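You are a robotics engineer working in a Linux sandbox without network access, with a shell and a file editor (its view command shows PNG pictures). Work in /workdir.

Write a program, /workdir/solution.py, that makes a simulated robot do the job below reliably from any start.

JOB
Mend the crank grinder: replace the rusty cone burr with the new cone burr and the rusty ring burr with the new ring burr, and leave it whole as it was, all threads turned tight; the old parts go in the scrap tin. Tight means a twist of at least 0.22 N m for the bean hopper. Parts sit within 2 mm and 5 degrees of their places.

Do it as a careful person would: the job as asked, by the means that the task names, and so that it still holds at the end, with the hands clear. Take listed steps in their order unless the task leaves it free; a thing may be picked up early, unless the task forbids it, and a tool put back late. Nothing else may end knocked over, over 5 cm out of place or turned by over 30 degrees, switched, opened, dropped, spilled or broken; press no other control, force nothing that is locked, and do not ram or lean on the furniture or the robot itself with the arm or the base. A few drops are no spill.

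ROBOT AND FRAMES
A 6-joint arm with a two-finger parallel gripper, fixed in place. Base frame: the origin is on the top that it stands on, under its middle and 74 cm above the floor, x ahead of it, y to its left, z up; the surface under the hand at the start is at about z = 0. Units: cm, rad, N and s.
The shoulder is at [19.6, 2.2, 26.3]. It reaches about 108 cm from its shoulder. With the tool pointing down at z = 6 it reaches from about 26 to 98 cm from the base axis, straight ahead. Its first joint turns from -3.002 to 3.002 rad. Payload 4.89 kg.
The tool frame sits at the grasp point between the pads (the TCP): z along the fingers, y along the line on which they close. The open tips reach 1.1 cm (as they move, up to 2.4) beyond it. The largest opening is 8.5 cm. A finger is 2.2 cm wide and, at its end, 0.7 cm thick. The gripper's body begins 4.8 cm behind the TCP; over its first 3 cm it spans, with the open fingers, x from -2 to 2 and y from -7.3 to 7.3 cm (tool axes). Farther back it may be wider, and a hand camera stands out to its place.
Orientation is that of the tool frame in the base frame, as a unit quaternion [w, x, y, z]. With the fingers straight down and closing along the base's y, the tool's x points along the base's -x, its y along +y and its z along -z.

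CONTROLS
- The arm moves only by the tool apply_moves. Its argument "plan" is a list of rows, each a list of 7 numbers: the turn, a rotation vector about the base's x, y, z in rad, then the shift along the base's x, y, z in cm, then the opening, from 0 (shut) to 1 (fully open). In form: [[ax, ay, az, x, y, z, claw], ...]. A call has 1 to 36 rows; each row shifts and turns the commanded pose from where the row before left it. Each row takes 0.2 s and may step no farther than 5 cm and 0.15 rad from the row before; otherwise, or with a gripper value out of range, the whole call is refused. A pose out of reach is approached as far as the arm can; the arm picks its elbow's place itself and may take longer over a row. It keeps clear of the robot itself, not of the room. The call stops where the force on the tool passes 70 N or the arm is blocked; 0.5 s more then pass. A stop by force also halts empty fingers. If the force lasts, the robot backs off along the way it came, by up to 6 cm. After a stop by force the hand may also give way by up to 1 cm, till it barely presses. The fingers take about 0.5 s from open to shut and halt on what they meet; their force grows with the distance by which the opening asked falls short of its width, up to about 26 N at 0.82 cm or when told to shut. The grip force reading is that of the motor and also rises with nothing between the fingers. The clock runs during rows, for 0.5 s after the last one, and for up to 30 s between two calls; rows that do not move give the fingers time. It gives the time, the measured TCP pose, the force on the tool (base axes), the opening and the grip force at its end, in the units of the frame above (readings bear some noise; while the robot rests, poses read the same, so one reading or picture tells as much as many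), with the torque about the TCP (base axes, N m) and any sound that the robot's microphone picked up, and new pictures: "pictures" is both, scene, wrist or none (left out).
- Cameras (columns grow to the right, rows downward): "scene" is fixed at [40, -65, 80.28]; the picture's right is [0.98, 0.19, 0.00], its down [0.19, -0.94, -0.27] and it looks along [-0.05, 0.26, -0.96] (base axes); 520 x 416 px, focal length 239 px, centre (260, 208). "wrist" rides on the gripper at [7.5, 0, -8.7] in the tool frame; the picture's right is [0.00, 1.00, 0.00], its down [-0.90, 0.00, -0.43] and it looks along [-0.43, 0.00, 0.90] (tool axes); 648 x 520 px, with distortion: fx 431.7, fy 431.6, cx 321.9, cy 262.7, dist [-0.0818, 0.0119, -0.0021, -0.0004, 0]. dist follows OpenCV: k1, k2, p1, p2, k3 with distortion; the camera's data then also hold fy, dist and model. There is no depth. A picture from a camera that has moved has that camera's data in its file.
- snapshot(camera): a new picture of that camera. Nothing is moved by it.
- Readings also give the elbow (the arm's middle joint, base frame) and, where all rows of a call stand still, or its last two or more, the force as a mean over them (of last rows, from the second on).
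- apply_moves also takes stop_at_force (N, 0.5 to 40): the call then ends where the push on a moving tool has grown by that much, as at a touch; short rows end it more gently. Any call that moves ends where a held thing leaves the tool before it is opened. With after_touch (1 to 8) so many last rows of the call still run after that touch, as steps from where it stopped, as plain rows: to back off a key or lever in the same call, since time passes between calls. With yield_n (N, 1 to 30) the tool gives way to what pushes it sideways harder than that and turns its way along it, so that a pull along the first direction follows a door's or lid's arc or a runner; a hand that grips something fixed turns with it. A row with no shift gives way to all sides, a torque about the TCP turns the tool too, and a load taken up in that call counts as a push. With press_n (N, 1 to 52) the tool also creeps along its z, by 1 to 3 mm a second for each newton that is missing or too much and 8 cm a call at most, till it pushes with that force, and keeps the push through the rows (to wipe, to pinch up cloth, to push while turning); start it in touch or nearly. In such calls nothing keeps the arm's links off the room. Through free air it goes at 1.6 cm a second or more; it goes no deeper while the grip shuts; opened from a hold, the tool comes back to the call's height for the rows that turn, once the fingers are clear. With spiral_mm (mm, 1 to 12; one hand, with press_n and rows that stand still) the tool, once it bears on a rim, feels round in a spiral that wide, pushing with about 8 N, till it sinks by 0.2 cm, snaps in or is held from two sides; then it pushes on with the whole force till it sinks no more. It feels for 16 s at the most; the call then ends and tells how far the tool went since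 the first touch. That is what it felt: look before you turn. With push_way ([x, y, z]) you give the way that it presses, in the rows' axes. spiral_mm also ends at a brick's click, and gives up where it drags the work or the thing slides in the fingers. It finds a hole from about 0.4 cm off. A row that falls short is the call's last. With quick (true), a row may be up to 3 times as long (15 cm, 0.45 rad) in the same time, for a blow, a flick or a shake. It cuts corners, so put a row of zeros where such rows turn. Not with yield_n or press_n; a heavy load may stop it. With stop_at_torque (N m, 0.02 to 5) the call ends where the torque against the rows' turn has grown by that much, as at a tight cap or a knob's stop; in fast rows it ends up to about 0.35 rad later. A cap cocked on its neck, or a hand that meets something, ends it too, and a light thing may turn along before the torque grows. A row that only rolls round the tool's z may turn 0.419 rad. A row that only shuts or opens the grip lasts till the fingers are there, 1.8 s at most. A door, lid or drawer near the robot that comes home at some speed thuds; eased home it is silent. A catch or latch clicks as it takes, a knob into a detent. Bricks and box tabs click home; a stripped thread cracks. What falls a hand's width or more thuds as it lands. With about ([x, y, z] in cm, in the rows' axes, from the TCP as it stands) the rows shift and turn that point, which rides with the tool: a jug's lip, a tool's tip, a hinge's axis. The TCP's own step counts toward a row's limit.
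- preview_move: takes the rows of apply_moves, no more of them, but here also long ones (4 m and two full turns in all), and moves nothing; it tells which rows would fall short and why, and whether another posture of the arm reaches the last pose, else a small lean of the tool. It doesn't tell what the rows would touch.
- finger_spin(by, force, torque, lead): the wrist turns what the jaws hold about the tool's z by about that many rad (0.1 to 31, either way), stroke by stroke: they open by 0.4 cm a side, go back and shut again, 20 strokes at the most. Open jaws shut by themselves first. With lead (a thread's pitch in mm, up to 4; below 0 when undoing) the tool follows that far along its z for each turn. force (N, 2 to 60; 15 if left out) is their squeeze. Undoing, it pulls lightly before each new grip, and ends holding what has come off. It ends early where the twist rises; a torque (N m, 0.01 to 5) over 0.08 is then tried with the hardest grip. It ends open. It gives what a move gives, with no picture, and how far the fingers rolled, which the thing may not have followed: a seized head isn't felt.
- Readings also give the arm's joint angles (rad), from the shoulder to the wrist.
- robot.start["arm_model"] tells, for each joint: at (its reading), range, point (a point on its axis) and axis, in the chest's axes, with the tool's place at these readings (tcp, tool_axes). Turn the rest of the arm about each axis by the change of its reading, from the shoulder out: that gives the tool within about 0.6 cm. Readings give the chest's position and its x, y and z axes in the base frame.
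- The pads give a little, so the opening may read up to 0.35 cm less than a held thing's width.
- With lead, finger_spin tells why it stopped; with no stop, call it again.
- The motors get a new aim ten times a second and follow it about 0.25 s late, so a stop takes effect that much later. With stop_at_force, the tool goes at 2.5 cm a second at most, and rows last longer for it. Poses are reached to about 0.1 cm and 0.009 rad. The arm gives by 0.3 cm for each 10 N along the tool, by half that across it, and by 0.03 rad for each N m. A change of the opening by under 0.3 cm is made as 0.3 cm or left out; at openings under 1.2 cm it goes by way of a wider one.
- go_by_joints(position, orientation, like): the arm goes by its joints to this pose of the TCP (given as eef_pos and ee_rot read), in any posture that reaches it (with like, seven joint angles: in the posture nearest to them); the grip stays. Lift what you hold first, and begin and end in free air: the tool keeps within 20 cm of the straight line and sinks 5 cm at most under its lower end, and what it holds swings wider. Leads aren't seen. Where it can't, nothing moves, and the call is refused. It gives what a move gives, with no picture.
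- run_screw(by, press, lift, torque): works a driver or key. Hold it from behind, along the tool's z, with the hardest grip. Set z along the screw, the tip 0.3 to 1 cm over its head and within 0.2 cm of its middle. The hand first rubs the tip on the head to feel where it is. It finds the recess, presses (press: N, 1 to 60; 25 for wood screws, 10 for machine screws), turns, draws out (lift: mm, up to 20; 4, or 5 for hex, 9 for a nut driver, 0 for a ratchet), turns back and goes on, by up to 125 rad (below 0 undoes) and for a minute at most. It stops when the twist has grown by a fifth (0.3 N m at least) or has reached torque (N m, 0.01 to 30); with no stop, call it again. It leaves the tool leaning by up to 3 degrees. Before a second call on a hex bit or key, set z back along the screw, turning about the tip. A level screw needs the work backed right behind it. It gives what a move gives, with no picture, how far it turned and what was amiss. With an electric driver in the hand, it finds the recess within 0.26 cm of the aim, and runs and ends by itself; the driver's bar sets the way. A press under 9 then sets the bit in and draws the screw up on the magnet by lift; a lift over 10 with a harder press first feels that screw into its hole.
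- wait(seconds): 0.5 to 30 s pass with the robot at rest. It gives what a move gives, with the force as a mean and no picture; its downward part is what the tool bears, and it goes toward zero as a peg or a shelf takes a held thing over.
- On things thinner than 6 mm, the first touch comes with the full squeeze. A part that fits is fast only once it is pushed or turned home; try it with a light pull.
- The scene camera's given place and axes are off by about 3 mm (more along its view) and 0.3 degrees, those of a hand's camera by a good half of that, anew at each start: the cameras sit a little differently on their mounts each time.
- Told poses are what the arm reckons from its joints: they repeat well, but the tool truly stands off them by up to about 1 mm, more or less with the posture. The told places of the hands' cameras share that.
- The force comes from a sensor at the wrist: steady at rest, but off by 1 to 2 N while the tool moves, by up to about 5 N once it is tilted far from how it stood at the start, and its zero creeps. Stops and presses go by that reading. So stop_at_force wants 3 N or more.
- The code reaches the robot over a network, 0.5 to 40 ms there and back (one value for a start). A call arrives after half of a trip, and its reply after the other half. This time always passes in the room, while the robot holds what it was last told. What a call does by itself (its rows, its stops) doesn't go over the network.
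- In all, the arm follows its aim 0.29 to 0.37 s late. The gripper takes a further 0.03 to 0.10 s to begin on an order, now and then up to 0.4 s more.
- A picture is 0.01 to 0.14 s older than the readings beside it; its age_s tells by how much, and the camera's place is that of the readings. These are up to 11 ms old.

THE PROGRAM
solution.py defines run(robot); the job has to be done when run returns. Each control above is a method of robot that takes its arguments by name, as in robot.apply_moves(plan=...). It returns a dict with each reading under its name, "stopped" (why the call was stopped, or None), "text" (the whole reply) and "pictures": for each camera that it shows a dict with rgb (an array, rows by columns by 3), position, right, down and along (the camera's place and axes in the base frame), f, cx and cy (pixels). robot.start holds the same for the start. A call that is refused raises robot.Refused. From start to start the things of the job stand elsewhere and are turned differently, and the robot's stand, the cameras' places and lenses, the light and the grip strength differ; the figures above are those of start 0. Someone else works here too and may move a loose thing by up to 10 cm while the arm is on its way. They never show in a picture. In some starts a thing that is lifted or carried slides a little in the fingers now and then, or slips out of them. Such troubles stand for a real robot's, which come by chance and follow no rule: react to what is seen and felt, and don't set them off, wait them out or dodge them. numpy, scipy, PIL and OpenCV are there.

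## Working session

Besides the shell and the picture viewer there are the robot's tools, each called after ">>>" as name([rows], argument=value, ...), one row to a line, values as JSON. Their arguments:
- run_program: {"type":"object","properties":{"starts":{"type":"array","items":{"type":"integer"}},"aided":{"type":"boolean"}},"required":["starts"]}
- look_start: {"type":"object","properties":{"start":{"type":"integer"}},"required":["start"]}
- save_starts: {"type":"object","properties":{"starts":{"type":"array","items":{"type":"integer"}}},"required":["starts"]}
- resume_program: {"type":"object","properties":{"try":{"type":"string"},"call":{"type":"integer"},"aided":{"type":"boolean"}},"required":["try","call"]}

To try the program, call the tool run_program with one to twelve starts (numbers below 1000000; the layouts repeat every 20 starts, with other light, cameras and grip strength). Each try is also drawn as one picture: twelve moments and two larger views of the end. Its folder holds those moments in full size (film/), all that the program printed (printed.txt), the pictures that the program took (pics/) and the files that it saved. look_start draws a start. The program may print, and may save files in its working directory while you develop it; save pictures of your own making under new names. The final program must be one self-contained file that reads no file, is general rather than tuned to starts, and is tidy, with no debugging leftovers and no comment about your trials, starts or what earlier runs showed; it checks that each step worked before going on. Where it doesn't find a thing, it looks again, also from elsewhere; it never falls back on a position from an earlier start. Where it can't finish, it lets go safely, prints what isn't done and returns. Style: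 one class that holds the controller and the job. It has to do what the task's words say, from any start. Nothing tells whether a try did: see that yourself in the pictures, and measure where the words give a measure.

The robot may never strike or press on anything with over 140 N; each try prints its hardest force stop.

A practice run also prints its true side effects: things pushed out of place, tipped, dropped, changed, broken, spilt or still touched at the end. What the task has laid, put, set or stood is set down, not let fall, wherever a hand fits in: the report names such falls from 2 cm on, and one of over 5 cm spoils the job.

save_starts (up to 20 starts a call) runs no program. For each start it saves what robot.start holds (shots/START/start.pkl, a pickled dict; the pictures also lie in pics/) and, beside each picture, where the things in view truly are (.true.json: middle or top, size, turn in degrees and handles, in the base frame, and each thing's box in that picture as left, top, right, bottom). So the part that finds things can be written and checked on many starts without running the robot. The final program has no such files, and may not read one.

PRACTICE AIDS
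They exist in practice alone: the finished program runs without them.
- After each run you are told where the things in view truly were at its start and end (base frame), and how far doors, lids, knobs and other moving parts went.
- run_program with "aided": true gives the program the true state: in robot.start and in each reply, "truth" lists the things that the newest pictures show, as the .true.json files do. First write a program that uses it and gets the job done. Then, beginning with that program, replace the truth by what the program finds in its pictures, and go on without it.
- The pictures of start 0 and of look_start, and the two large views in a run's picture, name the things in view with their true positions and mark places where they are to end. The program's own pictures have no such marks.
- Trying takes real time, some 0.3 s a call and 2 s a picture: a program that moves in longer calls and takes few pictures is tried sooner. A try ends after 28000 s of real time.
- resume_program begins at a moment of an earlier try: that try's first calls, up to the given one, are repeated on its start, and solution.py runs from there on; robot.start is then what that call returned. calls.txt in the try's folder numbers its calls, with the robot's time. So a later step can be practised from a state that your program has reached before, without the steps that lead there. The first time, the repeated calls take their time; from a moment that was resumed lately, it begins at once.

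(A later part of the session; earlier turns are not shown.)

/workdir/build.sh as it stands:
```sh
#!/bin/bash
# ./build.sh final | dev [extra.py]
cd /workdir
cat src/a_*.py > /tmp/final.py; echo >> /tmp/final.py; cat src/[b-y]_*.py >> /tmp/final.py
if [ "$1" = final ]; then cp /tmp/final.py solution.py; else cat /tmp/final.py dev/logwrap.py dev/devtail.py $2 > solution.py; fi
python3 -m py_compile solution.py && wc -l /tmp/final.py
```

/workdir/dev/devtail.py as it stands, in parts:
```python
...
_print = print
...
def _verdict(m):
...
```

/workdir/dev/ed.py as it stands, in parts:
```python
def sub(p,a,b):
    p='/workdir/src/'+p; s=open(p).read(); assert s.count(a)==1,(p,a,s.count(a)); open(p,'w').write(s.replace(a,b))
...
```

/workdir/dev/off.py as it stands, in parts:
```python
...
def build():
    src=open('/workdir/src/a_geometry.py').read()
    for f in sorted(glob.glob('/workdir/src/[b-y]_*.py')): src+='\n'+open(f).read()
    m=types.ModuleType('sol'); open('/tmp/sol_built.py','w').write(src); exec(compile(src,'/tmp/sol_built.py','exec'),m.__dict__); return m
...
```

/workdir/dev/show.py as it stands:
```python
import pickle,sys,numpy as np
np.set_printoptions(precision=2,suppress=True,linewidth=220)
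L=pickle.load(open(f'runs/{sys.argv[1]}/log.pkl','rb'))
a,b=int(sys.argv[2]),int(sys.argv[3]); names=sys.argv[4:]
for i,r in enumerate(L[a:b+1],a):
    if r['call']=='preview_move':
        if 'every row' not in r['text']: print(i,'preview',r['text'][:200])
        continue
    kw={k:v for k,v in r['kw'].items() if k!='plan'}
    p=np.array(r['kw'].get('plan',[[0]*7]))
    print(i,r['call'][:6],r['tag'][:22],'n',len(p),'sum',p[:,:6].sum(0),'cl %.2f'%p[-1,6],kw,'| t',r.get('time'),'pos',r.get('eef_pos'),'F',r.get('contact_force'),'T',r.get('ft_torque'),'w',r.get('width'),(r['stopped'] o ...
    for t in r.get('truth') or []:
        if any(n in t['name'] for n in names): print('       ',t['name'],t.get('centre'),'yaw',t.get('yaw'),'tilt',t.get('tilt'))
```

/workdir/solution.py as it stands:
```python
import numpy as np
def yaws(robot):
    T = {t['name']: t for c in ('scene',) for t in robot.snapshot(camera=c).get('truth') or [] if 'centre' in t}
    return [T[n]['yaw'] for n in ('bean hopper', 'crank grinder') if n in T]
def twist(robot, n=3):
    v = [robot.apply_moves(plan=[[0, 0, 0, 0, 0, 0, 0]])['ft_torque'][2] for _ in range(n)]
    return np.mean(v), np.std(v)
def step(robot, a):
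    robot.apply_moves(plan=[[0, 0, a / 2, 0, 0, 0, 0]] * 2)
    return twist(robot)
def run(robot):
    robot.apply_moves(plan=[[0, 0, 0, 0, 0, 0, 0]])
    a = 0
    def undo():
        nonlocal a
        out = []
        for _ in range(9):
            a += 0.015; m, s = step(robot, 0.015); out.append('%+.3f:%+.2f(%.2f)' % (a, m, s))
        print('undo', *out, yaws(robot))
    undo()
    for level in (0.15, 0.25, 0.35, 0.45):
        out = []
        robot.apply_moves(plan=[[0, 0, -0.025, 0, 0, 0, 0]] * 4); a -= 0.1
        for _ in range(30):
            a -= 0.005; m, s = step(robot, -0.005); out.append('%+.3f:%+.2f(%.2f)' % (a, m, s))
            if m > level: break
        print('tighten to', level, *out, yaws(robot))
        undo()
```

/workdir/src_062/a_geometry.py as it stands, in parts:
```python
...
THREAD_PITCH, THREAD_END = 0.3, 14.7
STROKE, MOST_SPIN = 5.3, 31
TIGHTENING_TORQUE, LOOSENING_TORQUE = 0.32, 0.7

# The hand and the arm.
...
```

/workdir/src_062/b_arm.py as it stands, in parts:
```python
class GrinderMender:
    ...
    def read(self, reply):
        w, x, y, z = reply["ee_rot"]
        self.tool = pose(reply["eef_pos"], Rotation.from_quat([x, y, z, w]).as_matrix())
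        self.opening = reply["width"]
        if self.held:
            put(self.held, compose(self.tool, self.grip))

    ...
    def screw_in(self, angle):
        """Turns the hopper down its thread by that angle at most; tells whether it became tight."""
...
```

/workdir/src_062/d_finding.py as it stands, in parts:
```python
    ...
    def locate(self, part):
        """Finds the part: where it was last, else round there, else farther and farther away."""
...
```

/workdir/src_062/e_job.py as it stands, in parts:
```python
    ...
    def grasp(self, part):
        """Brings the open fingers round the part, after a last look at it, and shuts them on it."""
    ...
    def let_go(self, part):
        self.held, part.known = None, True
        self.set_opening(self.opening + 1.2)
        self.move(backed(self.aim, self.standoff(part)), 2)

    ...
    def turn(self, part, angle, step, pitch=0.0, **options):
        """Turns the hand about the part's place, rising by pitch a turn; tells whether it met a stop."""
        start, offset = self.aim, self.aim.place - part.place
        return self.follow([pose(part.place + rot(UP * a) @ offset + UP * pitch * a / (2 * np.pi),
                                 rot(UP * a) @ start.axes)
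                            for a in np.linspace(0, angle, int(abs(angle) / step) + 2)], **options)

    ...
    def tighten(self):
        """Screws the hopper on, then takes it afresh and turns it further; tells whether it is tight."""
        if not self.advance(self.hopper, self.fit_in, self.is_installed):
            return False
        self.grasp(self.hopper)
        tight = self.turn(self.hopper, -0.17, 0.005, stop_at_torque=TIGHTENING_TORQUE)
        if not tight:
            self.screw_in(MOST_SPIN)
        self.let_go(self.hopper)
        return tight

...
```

```bash
cd /workdir && cp -r src src_062 && ./py - <<'E'
from ed import *
sub('src/a_geometry.py','''STROKE, MOST_SPIN = 5.3, 31
TIGHTENING_TORQUE, LOOSENING_TORQUE = 0.32, 0.7
''','''STROKE, MOST_SPIN, SNUG_TURN = 5.3, 31, 0.09
TESTING_TORQUE, TIGHTENING_TORQUE, LOOSENING_TORQUE = 0.26, 0.32, 0.7
''')
sub('src/e_job.py','''        """Screws the hopper on, then takes it afresh and turns it further; tells whether it is tight."""''','''        """Screws the hopper on, tests its twist with a fresh grip, and turns it through the stiff end of its thread."""''')
sub('src/e_job.py','''stop_at_torque=TIGHTENING_TORQUE)
        if not tight:
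            self.screw_in(MOST_SPIN)
''','''stop_at_torque=TESTING_TORQUE)
        if tight:
            self.turn(self.hopper, -SNUG_TURN, 0.01)
        else:
            self.screw_in(MOST_SPIN)
''')
E
awk 'length>120' src/*.py; cat dev/devtail.py
```

```text
# ---- development only
import time as _time, pickle as _pickle, traceback as _tb
np.set_printoptions(precision=2, suppress=True, linewidth=200)
_lines = []
_print = print
def print(*a, **k): _lines.append(' '.join(map(str, a)))
def _cmp(m, b):
    name = {'grinder': 'crank grinder', 'board': 'grinder repair board'}.get(b.name, b.name)
    t = m.robot.true.get(name)
    if not t: return '(no truth)'
    c = np.array(t['centre'])
    mine = to_world(b, [0, 1.5, 8.25]) if b.name == 'grinder' else to_world(b, [0, 0, 1.1]) if b.name == 'scrap tin' else middle_of(b)
    return 'err %s tilt %.0f/%s yaw %s' % (mine - c, np.degrees(tilt_of(b)), t.get('tilt'), t.get('yaw'))
def _trace(name, after):
    f = getattr(GrinderMender, name)
    def g(self, *a, **k):
        old = self.robot.tag; self.robot.tag = name + ':' + (a[0].name if a and hasattr(a[0], 'name') else self.held.name if self.held else '')
        tag = self.robot.tag; t0 = _time.process_time(); held = self.held
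        try: out = f(self, *a, **k)
        finally: self.robot.tag = old
        txt = after(self, a, out, held)
        if txt is not None: print('  [%d t%.0f c%.1f] %s %s' % (len(self.robot.log) - 1, max(r.get('time', 0) for r in self.robot.log[-70:]), _time.process_time() - t0, tag.replace(' burr', ''), txt))
        return out
    setattr(GrinderMender, name, g)
def _G(m, b): return to_local(m.board, middle_of(b)).round(1)
_trace('seek_board', lambda m, a, o, h: '%.2f %s' % (o[0], o[1] and o[1].place))
_trace('survey', lambda m, a, o, h: 'mount %s %s | ' % (m.mount[:3], np.degrees(m.mount[3:])) + ' | '.join(b.name + ' ' + _cmp(m, b) for b in (m.grinder, m.tin, m.hopper, m.new_cone, m.new_ring)))
_trace('search', lambda m, a, o, h: '%d tilts reach %.0f: %.2f at G%s %s' % (len(a[4]), a[3], o[0], _G(m, o[1]), _cmp(m, o[1])))
_trace('inspect', lambda m, a, o, h: '%s %.2f G%s z %.2f %s' % (o, m.rating(a[0].views, a[0], m.standing(a[0]))[0], _G(m, a[0]), a[0].place[2], _cmp(m, a[0])) + (' | grinder ' + _cmp(m, m.grinder) + ' off %s' % to_local(m.grinder, a[0].place)[:2] if m.on_axis(a[0], 1) else ''))
_trace('shift', lambda m, a, o, h: _cmp(m, a[0]))
_trace('track', lambda m, a, o, h: None if o else 'MOVED grinder %s %s tin %s %s' % (m.grinder.known, _cmp(m, m.grinder), m.tin.known, _cmp(m, m.tin)))
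_trace('measure_grip', lambda m, a, o, h: '%.2f grip %s skew %.1f %s' % (m.rating([a[0]], h)[0], m.grip.place, np.degrees(m.skew()), _cmp(m, h)))
_trace('pick_up', lambda m, a, o, h: 'w %.2f grip %s skew %.1f lean %.0f roll %.1f' % (m.opening, m.grip.place, np.degrees(m.skew()), 180 - np.degrees(tilt_of(m.tool)), roll_of(m.tool)))
_trace('lower', lambda m, a, o, h: 'above %.2f z %.2f %s' % (o, h.place[2], _cmp(m, h)))
_trace('bring_to_axis', lambda m, a, o, h: None if 'spiral_mm' not in m.robot.log[-1]['kw'] else 'SPIRAL z %.2f %s %s' % (h.place[2], _cmp(m, h), m.robot.log[-1]['text'].split('\n')[0][:300]))
_trace('turn', lambda m, a, o, h: '%.2f %s row %s roll %.3f z %.2f Tz %s %s' % (a[1], o, m.robot.log[-1]['text'].split('row ')[-1][:3] if o else '-', roll_of(m.tool), a[0].place[2], m.robot.log[-1]['ft_torque'][2], _cmp(m, a[0])))
_trace('unscrew', lambda m, a, o, h: 'ok')
_trace('screw_in', lambda m, a, o, h: '%s %s' % (o, [r.get('fingers rolled') for r in m.robot.log[-3:] if r['call'] == 'finger_spin']))
def _verdict(m):
    T = m.robot.true
    if 'crank grinder' not in T: return ''
    g = T['crank grinder']; R = rot(UP * np.radians(g['yaw'])); axis = np.array(g['centre']) - R @ [0, 1.5, 0]
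    out = []; ok = True
    for n, z, per in (('new cone burr', 15.3, 60), ('new ring burr', 15.1, 180), ('bean hopper', 17.8, 0)):
        t = T[n]; d = np.linalg.norm(np.array(t['centre']) - [*axis[:2], z]); y = (t['yaw'] - g['yaw'] + per / 2) % per - per / 2 if per else (t['yaw'] - g['yaw'])% 360
        ok &= d < 0.25 and (not per or abs(y) <= 4) and (t.get('tilt') or 0) < 5; out.append('%.1f/%d' % (d, y))
    for n in ('rusty cone burr', 'rusty ring burr'):
        d = (np.array(T[n]['centre']) - T['scrap tin']['centre']) @ rot(UP * np.radians(T['scrap tin']['yaw'])); ok &= abs(d[0]) < 5 and abs(d[1]) < 7 and d[2] < 1.6
    return ('OK ' if ok else 'BAD ') + ' '.join(out)
def run(robot):
    t0 = _time.time(); r = Logged(robot); m = r.m = GrinderMender(r)
    try:
        _prepare(m)
        m.mend()
    except Exception: _lines.append(_tb.format_exc()); _print(_tb.format_exc()[-600:])
    finally:
        r.save(); print(_verdict(m), 'real %.0f cpu %.0f' % (_time.time() - t0, _time.process_time())); open('trace.txt', 'w').write('\n'.join(_lines) + '\n')
        _print(_lines[-2][:90], _lines[-1], '| setbacks', sum(l.startswith('Trying') for l in _lines))
def _prepare(m): pass
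Traceback (most recent call last):
  File "<stdin>", line 2, in <module>
  File "/workdir/dev/ed.py", line 2, in sub
    p='/workdir/src/'+p; s=open(p).read(); assert s.count(a)==1,(p,a,s.count(a)); open(p,'w').write(s.replace(a,b))
                           ~~~~^^^
FileNotFoundError: [Errno 2] No such file or directory: '/workdir/src/src/a_geometry.py'
```

```bash
cd /workdir && python3 dev/show.py 056_start124 232 238 | cut -c1-170; python3 dev/show.py 056_start120 262 267 | cut -c1-170; python3 dev/show.py 056_start134 293 298 | cut -c1-170;  python3 dev/show.py 056_start127 269 274 | cut -c1-170
```

```text
232 finger screw_in: n 1 sum [0 0 0 0 0 0] cl 0.00 {'by': 31, 'force': 30, 'lead': 3.0, 'torque': 0.32} | t 484.4 pos [60.43, -18.74, 19.82] F [-0.1, 0.2, 0.1] T [-0.03, 
233 finger screw_in: n 1 sum [0 0 0 0 0 0] cl 0.00 {'by': 13.372, 'force': 30, 'lead': 3.0, 'torque': 0.32} | t 509.0 pos [60.33, -18.71, 19.87] F [-0.1, -0.7, 0.3] T [0.
234 apply_  n 1 sum [0. 0. 0. 0. 0. 0.] cl 1.00 {} | t 510.0 pos [60.33, -18.71, 19.87] F [-0.2, -0.7, 0.0] T [0.1, -0.03, -0.01] w 8.53  []
235 apply_  n 4 sum [ 0.   -0.    0.    0.02 -0.07  6.7 ] cl 1.00 {} | t 511.5 pos [60.39, -18.77, 26.53] F [-0.6, -0.5, -0.5] T [0.06, -0.08, -0.02] w 8.53  []
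237 apply_ inspect:bean hopper n 2 sum [0.   0.   0.   0.   0.   5.13] cl 1.00 {} | t 512.7 pos [60.38, -18.77, 31.72] F [0.0, -0.3, -0.7] T [0.03, 0.01, -0.01] w 8.53  [
238 apply_ inspect:bean hopper n 5 sum [-0.01 -0.01  0.57 -0.17  0.6  -0.01] cl 1.00 {} | t 514.3 pos [60.26, -18.16, 31.7] F [0.1, -0.5, 0.0] T [0.05, -0.01, 0.0] w 8.53
262 finger screw_in: n 1 sum [0 0 0 0 0 0] cl 0.00 {'by': 13.372, 'force': 30, 'lead': 3.0, 'torque': 0.32} | t 565.8 pos [53.26, -18.74, 19.57] F [0.5, 0.7, -0.8] T [-0.
263 apply_  n 1 sum [0. 0. 0. 0. 0. 0.] cl 1.00 {} | t 566.9 pos [53.26, -18.75, 19.56] F [0.2, 0.7, -0.9] T [-0.08, 0.03, 0.0] w 8.52  []
264 apply_  n 4 sum [ 0.    0.    0.   -0.    0.08  6.7 ] cl 1.00 {} | t 568.4 pos [53.27, -18.61, 26.27] F [0.2, 0.7, -1.8] T [-0.1, 0.03, -0.01] w 8.52  []
266 apply_ inspect:bean hopper n 2 sum [0.   0.   0.   0.   0.   5.42] cl 1.00 {} | t 569.5 pos [53.26, -18.64, 31.69] F [-0.5, 1.4, -1.5] T [-0.2, -0.05, 0.0] w 8.52  []
267 apply_ inspect:bean hopper n 3 sum [ 0.01  0.    0.38 -0.13  0.64 -0.  ] cl 1.00 {} | t 570.8 pos [53.12, -17.99, 31.65] F [-0.2, 0.8, -1.0] T [-0.1, 0.02, 0.0] w 8.5
293 finger screw_in: n 1 sum [0 0 0 0 0 0] cl 0.00 {'by': 31, 'force': 30, 'lead': 3.0, 'torque': 0.32} | t 510.6 pos [20.57, 55.97, 19.62] F [0.2, -0.2, 0.2] T [0.02, 0.
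294 apply_  n 1 sum [0. 0. 0. 0. 0. 0.] cl 1.00 {} | t 511.6 pos [20.57, 55.97, 19.62] F [0.3, -0.3, 0.1] T [0.05, 0.02, 0.0] w 8.51  []
295 apply_  n 4 sum [-0.    0.    0.   -0.09  0.02  6.7 ] cl 1.00 {} | t 513.0 pos [20.44, 55.96, 26.36] F [0.3, -0.5, -0.5] T [0.06, 0.02, -0.01] w 8.51  []
297 apply_ inspect:bean hopper n 2 sum [0.   0.   0.   0.   0.   5.35] cl 1.00 {} | t 514.2 pos [20.44, 55.95, 31.62] F [0.2, 0.0, -0.3] T [0.0, 0.01, 0.0] w 8.51  []
298 apply_ inspect:bean hopper n 9 sum [-0.01  0.02  1.22 -0.41 -0.33  0.03] cl 1.00 {} | t 516.6 pos [19.97, 55.62, 31.66] F [0.7, -0.1, 0.2] T [0.0, 0.08, 0.0] w 8.51  
269 finger screw_in: n 1 sum [0 0 0 0 0 0] cl 0.00 {'by': 31, 'force': 30, 'lead': 3.0, 'torque': 0.32} | t 580.9 pos [24.53, -58.93, 19.47] F [-0.2, -0.2, 0.2] T [0.02, 
270 apply_  n 1 sum [0. 0. 0. 0. 0. 0.] cl 1.00 {} | t 582.0 pos [24.53, -58.93, 19.47] F [-0.4, 0.0, 0.0] T [-0.01, -0.05, 0.01] w 8.48  []
271 apply_  n 4 sum [0.   0.   0.   0.01 0.01 6.7 ] cl 1.00 {} | t 583.4 pos [24.51, -58.9, 26.15] F [-0.4, -0.1, -0.5] T [-0.01, -0.06, -0.01] w 8.48  []
273 apply_ inspect:bean hopper n 2 sum [0.   0.   0.   0.   0.   5.52] cl 1.00 {} | t 584.6 pos [24.49, -58.88, 31.64] F [0.2, 0.1, -1.1] T [-0.04, 0.02, -0.01] w 8.48  [
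274 apply_ inspect:bean hopper n 11 sum [ 0.   -0.    1.47 -0.08  0.6   0.02] cl 1.00 {} | t 587.4 pos [24.37, -58.39, 31.6] F [0.1, -0.8, -0.7] T [0.1, 0.01, 0.02] w 8.4
```

```bash
cd /workdir && ./py - <<'E'
from ed import *
sub('a_geometry.py','''STROKE, MOST_SPIN = 5.3, 31
TIGHTENING_TORQUE, LOOSENING_TORQUE = 0.32, 0.7
''','''STROKE, MOST_SPIN, SNUG_TURN = 5.3, 31, 0.09
TESTING_TORQUE, TIGHTENING_TORQUE, LOOSENING_TORQUE = 0.26, 0.32, 0.7
''')
sub('e_job.py','''        """Screws the hopper on, then takes it afresh and turns it further; tells whether it is tight."""''','''        """Screws the hopper on, tests its twist with a fresh grip, and turns it through its thread's stiff end."""''')
sub('e_job.py','''stop_at_torque=TIGHTENING_TORQUE)
        if not tight:
            self.screw_in(MOST_SPIN)
''','''stop_at_torque=TESTING_TORQUE)
        if tight:
            self.turn(self.hopper, -SNUG_TURN, 0.01)
        else:
            self.screw_in(MOST_SPIN)
''')
E
awk 'length>120' src/*.py
cat > dev/after_probe.py <<'E'
def _prepare(m):
    w = m.withdraw
    def g():
        _print('before probe:', _verdict(m), '| grinder yaw', m.robot.true['crank grinder']['yaw'])
        try:
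            m.locate(m.hopper); m.grasp(m.hopper); out = []
            for k in range(7):
                m.robot.apply_moves(plan=[[0, 0, 0.0075, 0, 0, 0, 0]] * 2)
                v = [m.robot.apply_moves(plan=[[0] * 7])['ft_torque'][2] for _ in range(6)]
                out.append('%+.2f(%.2f)' % (np.mean(v), np.std(v)))
            _print('undo in steps of 0.015:', *out)
            m.read(m.robot.apply_moves(plan=[[0] * 7])); m.aim = m.tool; m.let_go(m.hopper)
        except Setback as e: _print('probe failed', e)
        w()
    m.withdraw = g
E
./build.sh dev dev/after_probe.py; grep -n "def tighten" -A 13 solution.py
```

```text
1327 /tmp/final.py
1214:    def tighten(self):
1215-        """Screws the hopper on, tests its twist with a fresh grip, and turns it through its thread's stiff end."""
1216-        if not self.advance(self.hopper, self.fit_in, self.is_installed):
1217-            return False
1218-        self.grasp(self.hopper)
1219-        tight = self.turn(self.hopper, -0.17, 0.005, stop_at_torque=TESTING_TORQUE)
1220-        if tight:
1221-            self.turn(self.hopper, -SNUG_TURN, 0.01)
1222-        else:
1223-            self.screw_in(MOST_SPIN)
1224-        self.let_go(self.hopper)
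1225-        return tight
1226-
1227-    def fit_in(self):
```

>>> run_program(starts=[140,141,144,151,146,153,157,159], aided=true)

```text
start 140: the program ran to its end; ended at 700 s after 371 calls; force stops 0; side effects: none; picture: runs/063_start140/film.png
truly, at the start (base frame, cm): new cone burr middle [46.0, -25.3, 2.8], turned 102.0 degrees; new ring burr middle [38.3, -0.6, 2.6], turned -154.0 degrees; bean hopper middle [53.4, -18.7, 17.8], turned -45.0 degrees; scrap tin top [63.6, -33.2, 1.5], turned -45.0 degrees
truly, at the end (base frame, cm): new cone burr middle [53.1, -18.8, 15.3], turned 135.0 degrees; new ring burr middle [53.1, -18.8, 15.1], turned -45.0 degrees; bean hopper middle [53.1, -18.8, 17.8], turned 16.0 degrees; rusty cone burr middle [67.1, -31.2, 3.2], turned -8.0 degrees; rusty ring burr middle [62.2, -34.7, 3.0], turned -45.0 degrees; scrap tin top [63.7, -33.3, 1.5], turned -45.0 degrees; crank grinder middle [54.1, -17.8, 8.3], turned -45.0 degrees; grinder crank middle [62.2, -19.8, 8.1], turned to 0.0 degrees (shut 0.0, open 360.0); grinder repair board middle [54.1, -18.1, 0.6], turned -45.0 degrees; scrap tin middle [63.7, -33.3, 2.2], turned -45.0 degrees
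truly, parts that move: grinder crank turns from 0 (shut) to 360 (open) degrees: 0 at the start, 0 to 0 on the way, 0 at the end
before probe: OK 0.1/0 0.1/-2 0.1/57 | grinder yaw -45.0
undo in steps of 0.015: -0.14(0.17) -0.18(0.20) -0.07(0.10) -0.07(0.13) -0.17(0.12) -0.14(0.13) -0.13(0.12)
  [308 t638 c1.9] inspect:bean hopper True 0.86 G[-0.1 -0.1 17.7] z 13.71 err [ 0.04 -0.01 OK 0.1/0 0.1/0 0.1/61 real 1003 cpu 56 | setbacks 1

start 141: the program ran to its end; ended at 675 s after 373 calls; force stops 0; side effects: none; picture: runs/063_start141/film.png
truly, at the start (base frame, cm): new cone burr middle [71.6, -17.4, 2.8], turned 154.0 degrees; new ring burr middle [85.4, -29.4, 1.6], turned -4.0 degrees; bean hopper middle [59.0, -24.5, 17.8], turned -180.0 degrees; rusty ring burr middle [59.0, -24.5, 15.1], turned -180.0 degrees; scrap tin top [41.5, -21.5, 1.5], turned -180.0 degrees
truly, at the end (base frame, cm): new cone burr middle [59.1, -24.3, 15.3], turned -179.0 degrees; new ring burr middle [59.0, -24.3, 15.1], turned 3.0 degrees; bean hopper middle [59.1, -24.3, 17.7], turned 147.0 degrees; rusty cone burr middle [41.5, -24.6, 3.2], turned 173.0 degrees; rusty ring burr middle [41.5, -18.5, 3.0], turned 128.0 degrees; scrap tin top [41.6, -21.5, 1.5], turned -180.0 degrees; crank grinder middle [59.1, -25.8, 8.3], turned -179.0 degrees; grinder crank middle [52.0, -30.2, 8.1], turned to 0.0 degrees (shut 0.0, open 360.0); grinder repair board middle [59.1, -25.5, 0.6], turned -180.0 degrees; scrap tin middle [41.6, -21.5, 2.2], turned -180.0 degrees
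truly, parts that move: grinder crank turns from 0 (shut) to 360 (open) degrees: 0 at the start, 0 to 0 on the way, 0 at the end
before probe: OK 0.0/0 0.0/1 0.1/325 | grinder yaw 180.0
undo in steps of 0.015: -0.33(0.15) -0.32(0.18) -0.29(0.14) -0.20(0.30) -0.26(0.10) -0.47(0.07) -0.55(0.06)
  [310 t616 c1.6] inspect:bean hopper True 0.86 G[-0.  -0.1 17.8] z 13.80 err [ 0.1  -0.02 OK 0.0/0 0.1/2 0.1/326 real 967 cpu 57 | setbacks 1

start 144: the program ran to its end; ended at 626 s after 339 calls; force stops 0; side effects: none; picture: runs/063_start144/film.png
truly, at the start (base frame, cm): new cone burr middle [48.5, -23.1, 2.8], turned -85.0 degrees; new ring burr middle [56.9, -2.7, 2.6], turned 167.0 degrees; bean hopper middle [60.5, -18.8, 17.8], turned -45.0 degrees; scrap tin top [70.7, -33.2, 1.5], turned -45.0 degrees; crank grinder middle [61.5, -17.7, 8.3], turned -45.0 degrees
truly, at the end (base frame, cm): new cone burr middle [60.3, -18.9, 15.3], turned -105.0 degrees; new ring burr middle [60.3, -18.9, 15.1], turned 135.0 degrees; bean hopper middle [60.3, -18.9, 17.8], turned -49.0 degrees; rusty cone burr middle [72.9, -29.8, 3.2], turned -22.0 degrees; rusty ring burr middle [69.3, -34.7, 3.0], turned -68.0 degrees; scrap tin top [70.7, -33.3, 1.5], turned -45.0 degrees; crank grinder middle [61.4, -17.8, 8.3], turned -45.0 degrees; grinder crank middle [69.4, -19.8, 8.1], turned to 0.0 degrees (shut 0.0, open 360.0); grinder repair board middle [61.2, -18.1, 0.6], turned -45.0 degrees; scrap tin middle [70.7, -33.3, 2.2], turned -45.0 degrees
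truly, parts that move: grinder crank turns from 0 (shut) to 360 (open) degrees: 0 at the start, 0 to 0 on the way, 0 at the end
before probe: OK 0.1/-1 0.1/-2 0.1/350 | grinder yaw -45.0
undo in steps of 0.015: -0.35(0.19) +0.09(0.11) -0.10(0.12) -0.18(0.06) -0.17(0.11) -0.08(0.06) +0.06(0.14)
  [276 t565 c1.8] inspect:bean hopper True 0.86 G[-0.1 -0.  17.8] z 13.76 err [-0.08 -0.01 OK 0.1/0 0.1/0 0.1/356 real 912 cpu 42 | setbacks 0

start 151: the program ran to its end; ended at 640 s after 342 calls; force stops 0; side effects: none; picture: runs/063_start151/film.png
truly, at the start (base frame, cm): new cone burr middle [74.8, -17.5, 2.8], turned -107.0 degrees; new ring burr middle [77.3, -30.3, 2.6], turned 9.0 degrees; bean hopper middle [54.0, -29.5, 17.8], turned -180.0 degrees; rusty cone burr middle [54.0, -29.5, 15.3], turned 180.0 degrees; rusty ring burr middle [54.0, -29.5, 15.1], turned -180.0 degrees; scrap tin top [36.5, -26.5, 1.5], turned -180.0 degrees; grinder crank middle [46.9, -35.3, 8.1], turned to 0.0 degrees (shut 0.0, open 360.0); crank grinder middle [54.0, -31.0, 8.3], turned -180.0 degrees; scrap tin middle [36.5, -26.5, 2.2], turned -180.0 degrees; grinder repair board middle [54.0, -30.5, 0.6], turned -180.0 degrees
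truly, at the end (base frame, cm): new cone burr middle [54.0, -29.6, 15.3], turned -119.0 degrees; new ring burr middle [54.0, -29.5, 15.1], turned 1.0 degrees; bean hopper middle [54.0, -29.6, 17.7], turned 159.0 degrees; rusty cone burr middle [36.4, -30.5, 3.2], turned 165.0 degrees; rusty ring burr middle [36.4, -23.5, 3.0], turned 128.0 degrees; scrap tin top [36.5, -26.6, 1.5], turned -180.0 degrees; crank grinder middle [54.0, -31.1, 8.3], turned -180.0 degrees; grinder crank middle [46.9, -35.4, 8.1], turned to 0.0 degrees (shut 0.0, open 360.0); grinder repair board middle [54.0, -30.5, 0.6], turned -180.0 degrees; scrap tin middle [36.5, -26.6, 2.2], turned -180.0 degrees
truly, parts that move: grinder crank turns from 0 (shut) to 360 (open) degrees: 0 at the start, 0 to 0 on the way, 0 at the end
before probe: OK 0.0/0 0.1/-1 0.1/336 | grinder yaw 179.0
undo in steps of 0.015: -0.25(0.31) -0.26(0.41) -0.11(0.33) -0.15(0.39) -0.43(0.16) -0.31(0.30) -0.50(0.13)
  [279 t576 c1.4] inspect:bean hopper True 0.85 G[-0.1  0.  17.8] z 13.81 err [-0.07 -0.01 OK 0.0/1 0.1/1 0.1/339 real 950 cpu 42 | setbacks 0

start 146: the program ran to its end; ended at 652 s after 342 calls; force stops 0; side effects: none; picture: runs/063_start146/film.png
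truly, at the start (base frame, cm): new cone burr middle [42.9, -48.2, 2.8], turned 64.0 degrees; new ring burr middle [36.2, -44.7, 2.6], turned 70.0 degrees; bean hopper middle [29.5, -56.0, 17.8], turned -90.0 degrees; rusty cone burr middle [29.5, -56.0, 15.3], turned -90.0 degrees; rusty ring burr middle [29.5, -56.0, 15.1], turned -90.0 degrees; scrap tin top [26.5, -73.5, 1.5], turned -90.0 degrees; crank grinder middle [31.0, -56.0, 8.3], turned -90.0 degrees; grinder crank middle [35.3, -63.1, 8.1], turned to 0.0 degrees (shut 0.0, open 360.0)
truly, at the end (base frame, cm): new cone burr middle [29.4, -56.0, 15.3], turned -29.0 degrees; new ring burr middle [29.4, -56.0, 15.1], turned -87.0 degrees; bean hopper middle [29.4, -56.0, 17.7], turned -97.0 degrees; rusty cone burr middle [30.4, -74.5, 3.2], turned -68.0 degrees; rusty ring burr middle [24.5, -73.4, 3.0], turned -98.0 degrees; scrap tin top [26.5, -73.5, 1.5], turned -90.0 degrees; crank grinder middle [30.9, -56.0, 8.3], turned -89.0 degrees; grinder crank middle [35.3, -63.1, 8.1], turned to 0.0 degrees (shut 0.0, open 360.0); grinder repair board middle [30.5, -56.0, 0.6], turned -90.0 degrees; scrap tin middle [26.5, -73.5, 2.2], turned -90.0 degrees
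truly, parts that move: grinder crank turns from 0 (shut) to 360 (open) degrees: 0 at the start, 0 to 0 on the way, 0 at the end
before probe: OK 0.1/1 0.0/1 0.1/350 | grinder yaw -91.0
undo in steps of 0.015: +0.09(0.15) -0.29(0.21) -0.19(0.32) -0.38(0.27) -0.39(0.29) -0.30(0.09) -0.39(0.17)
  [280 t589 c1.7] inspect:bean hopper True 0.82 G[-0.1 -0.1 17.7] z 13.72 err [ 0.11 -0.08 OK 0.0/0 0.0/2 0.1/352 real 955 cpu 41 | setbacks 0

start 153: the program ran to its end; ended at 710 s after 380 calls; force stops 0; side effects: none; picture: runs/063_start153/film.png
truly, at the start (base frame, cm): new cone burr middle [20.2, -38.8, 2.8], turned -19.0 degrees; new ring burr middle [35.2, -37.4, 2.6], turned -13.0 degrees; bean hopper middle [24.5, -51.0, 17.8], turned -90.0 degrees; rusty cone burr middle [24.5, -51.0, 15.3], turned -90.0 degrees; rusty ring burr middle [24.5, -51.0, 15.1], turned -90.0 degrees; scrap tin top [21.5, -68.5, 1.5], turned -90.0 degrees
truly, at the end (base frame, cm): new cone burr middle [24.5, -50.9, 15.3], turned -27.0 degrees; new ring burr middle [24.5, -50.9, 15.1], turned -85.0 degrees; bean hopper middle [24.5, -50.9, 17.7], turned -111.0 degrees; rusty cone burr middle [25.5, -69.5, 3.2], turned -52.0 degrees; rusty ring burr middle [19.6, -68.5, 3.0], turned -97.0 degrees; scrap tin top [21.6, -68.5, 1.5], turned -90.0 degrees; crank grinder middle [26.0, -50.8, 8.3], turned -87.0 degrees; grinder crank middle [30.6, -57.7, 8.1], turned to 0.0 degrees (shut 0.0, open 360.0); grinder repair board middle [25.6, -51.0, 0.6], turned -90.0 degrees; scrap tin middle [21.6, -68.5, 2.2], turned -90.0 degrees
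truly, parts that move: grinder crank turns from 0 (shut) to 360 (open) degrees: 0 at the start, 0 to 0 on the way, 0 at the end
before probe: OK 0.0/0 0.0/1 0.1/334 | grinder yaw -91.0
undo in steps of 0.015: +0.04(0.44) -0.35(0.37) +0.22(0.09) -0.28(0.17) -0.29(0.26) -0.31(0.17) -0.37(0.27)
  [317 t647 c1.4] inspect:bean hopper True 0.86 G[-0.3  0.  17.9] z 13.86 err [ 0.09 -0.06 OK 0.0/0 0.0/2 0.1/336 real 1010 cpu 45 | setbacks 2

start 157: the program ran to its end; ended at 621 s after 343 calls; force stops 0; side effects: none; picture: runs/063_start157/film.png
truly, at the start (base frame, cm): new cone burr middle [48.4, -66.5, 2.8], turned 136.0 degrees; new ring burr middle [34.7, -70.4, 2.6], turned -27.0 degrees; bean hopper middle [31.5, -52.0, 17.8], turned 135.0 degrees; rusty cone burr middle [31.5, -52.0, 15.3], turned 135.0 degrees; rusty ring burr middle [31.5, -52.0, 15.1], turned 135.0 degrees; scrap tin top [21.2, -37.5, 1.5], turned 135.0 degrees; grinder crank middle [22.3, -51.0, 8.1], turned to 0.0 degrees (shut 0.0, open 360.0); crank grinder middle [30.4, -53.0, 8.3], turned 135.0 degrees
truly, at the end (base frame, cm): new cone burr middle [31.8, -52.0, 15.3], turned 129.0 degrees; new ring burr middle [31.8, -51.9, 15.1], turned 129.0 degrees; bean hopper middle [31.8, -52.0, 17.8], turned 158.0 degrees; rusty cone burr middle [17.6, -39.6, 3.2], turned 59.0 degrees; rusty ring burr middle [22.6, -36.1, 3.0], turned 112.0 degrees; scrap tin top [21.2, -37.5, 1.5], turned 135.0 degrees; crank grinder middle [30.6, -52.9, 8.3], turned 129.0 degrees; grinder crank middle [22.8, -50.1, 8.1], turned to 0.0 degrees (shut 0.0, open 360.0); grinder repair board middle [30.8, -52.7, 0.6], turned 135.0 degrees; scrap tin middle [21.2, -37.5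, 2.2], turned 135.0 degrees
truly, parts that move: grinder crank turns from 0 (shut) to 360 (open) degrees: 0 at the start, 0 to 0 on the way, 0 at the end
before probe: OK 0.0/0 0.1/-2 0.1/25 | grinder yaw 128.0
undo in steps of 0.015: -0.38(0.31) -0.18(0.27) -0.41(0.33) -0.26(0.29) -0.26(0.13) -0.34(0.09) -0.31(0.10)
  [281 t564 c1.5] inspect:bean hopper True 0.78 G[-0.2 -0.1 17.8] z 13.79 err [ 0.03 -0.06 OK 0.1/0 0.1/0 0.1/29 real 941 cpu 44 | setbacks 1

start 159: the program ran to its end; ended at 663 s after 341 calls; force stops 0; side effects: none; picture: runs/063_start159/film.png
truly, at the start (base frame, cm): new cone burr middle [17.2, -33.4, 2.8], turned 90.0 degrees; new ring burr middle [19.1, -42.5, 2.6], turned 79.0 degrees; bean hopper middle [29.5, -46.0, 17.8], turned -90.0 degrees; rusty ring burr middle [29.5, -46.0, 15.1], turned -90.0 degrees; scrap tin top [26.5, -63.5, 1.5], turned -90.0 degrees
truly, at the end (base frame, cm): new cone burr middle [29.5, -46.1, 15.3], turned 90.0 degrees; new ring burr middle [29.5, -46.1, 15.1], turned -89.0 degrees; bean hopper middle [29.4, -46.1, 17.8], turned -65.0 degrees; rusty cone burr middle [30.6, -64.5, 3.2], turned -68.0 degrees; rusty ring burr middle [24.5, -63.5, 3.0], turned -98.0 degrees; scrap tin top [26.6, -63.5, 1.5], turned -90.0 degrees; crank grinder middle [30.9, -46.0, 8.3], turned -89.0 degrees; grinder crank middle [35.4, -53.1, 8.1], turned to 0.0 degrees (shut 0.0, open 360.0); grinder repair board middle [30.5, -46.0, 0.6], turned -90.0 degrees; scrap tin middle [26.6, -63.5, 2.2], turned -90.0 degrees
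truly, parts that move: grinder crank turns from 0 (shut) to 360 (open) degrees: 0 at the start, 0 to 0 on the way, 0 at the end
before probe: OK 0.0/-1 0.0/-1 0.1/20 | grinder yaw -90.0
undo in steps of 0.015: -0.01(0.28) -0.14(0.32) -0.40(0.24) +0.11(0.43) -0.27(0.28) -0.13(0.11) -0.26(0.12)
  [278 t598 c1.8] inspect:bean hopper True 0.82 G[-0.1 -0.  17.8] z 13.76 err [-0.04 -0.01 OK 0.1/-1 0.1/0 0.1/24 real 983 cpu 41 | setbacks 0
```

```bash
cd /workdir && cp -r src src_063 && ./build.sh final && awk 'length>120' solution.py && cp solution.py dev/final_064.py && grep -n "truth\|pickle\|open(\|print(" solution.py; python3 -m pyflakes solution.py 2>&1 | head
```

```text
1327 /tmp/final.py
1285:                print(f"Trying again to {task}: {reason}.")
1303:        print("The hand could not be taken clear.")
1320:            print("The grinder is mended.")
1322:            print(f"Stopped: {reason}. Not done: {'; '.join(step[0] for step in steps)}.")
python3.13: No module named pyflakes
```

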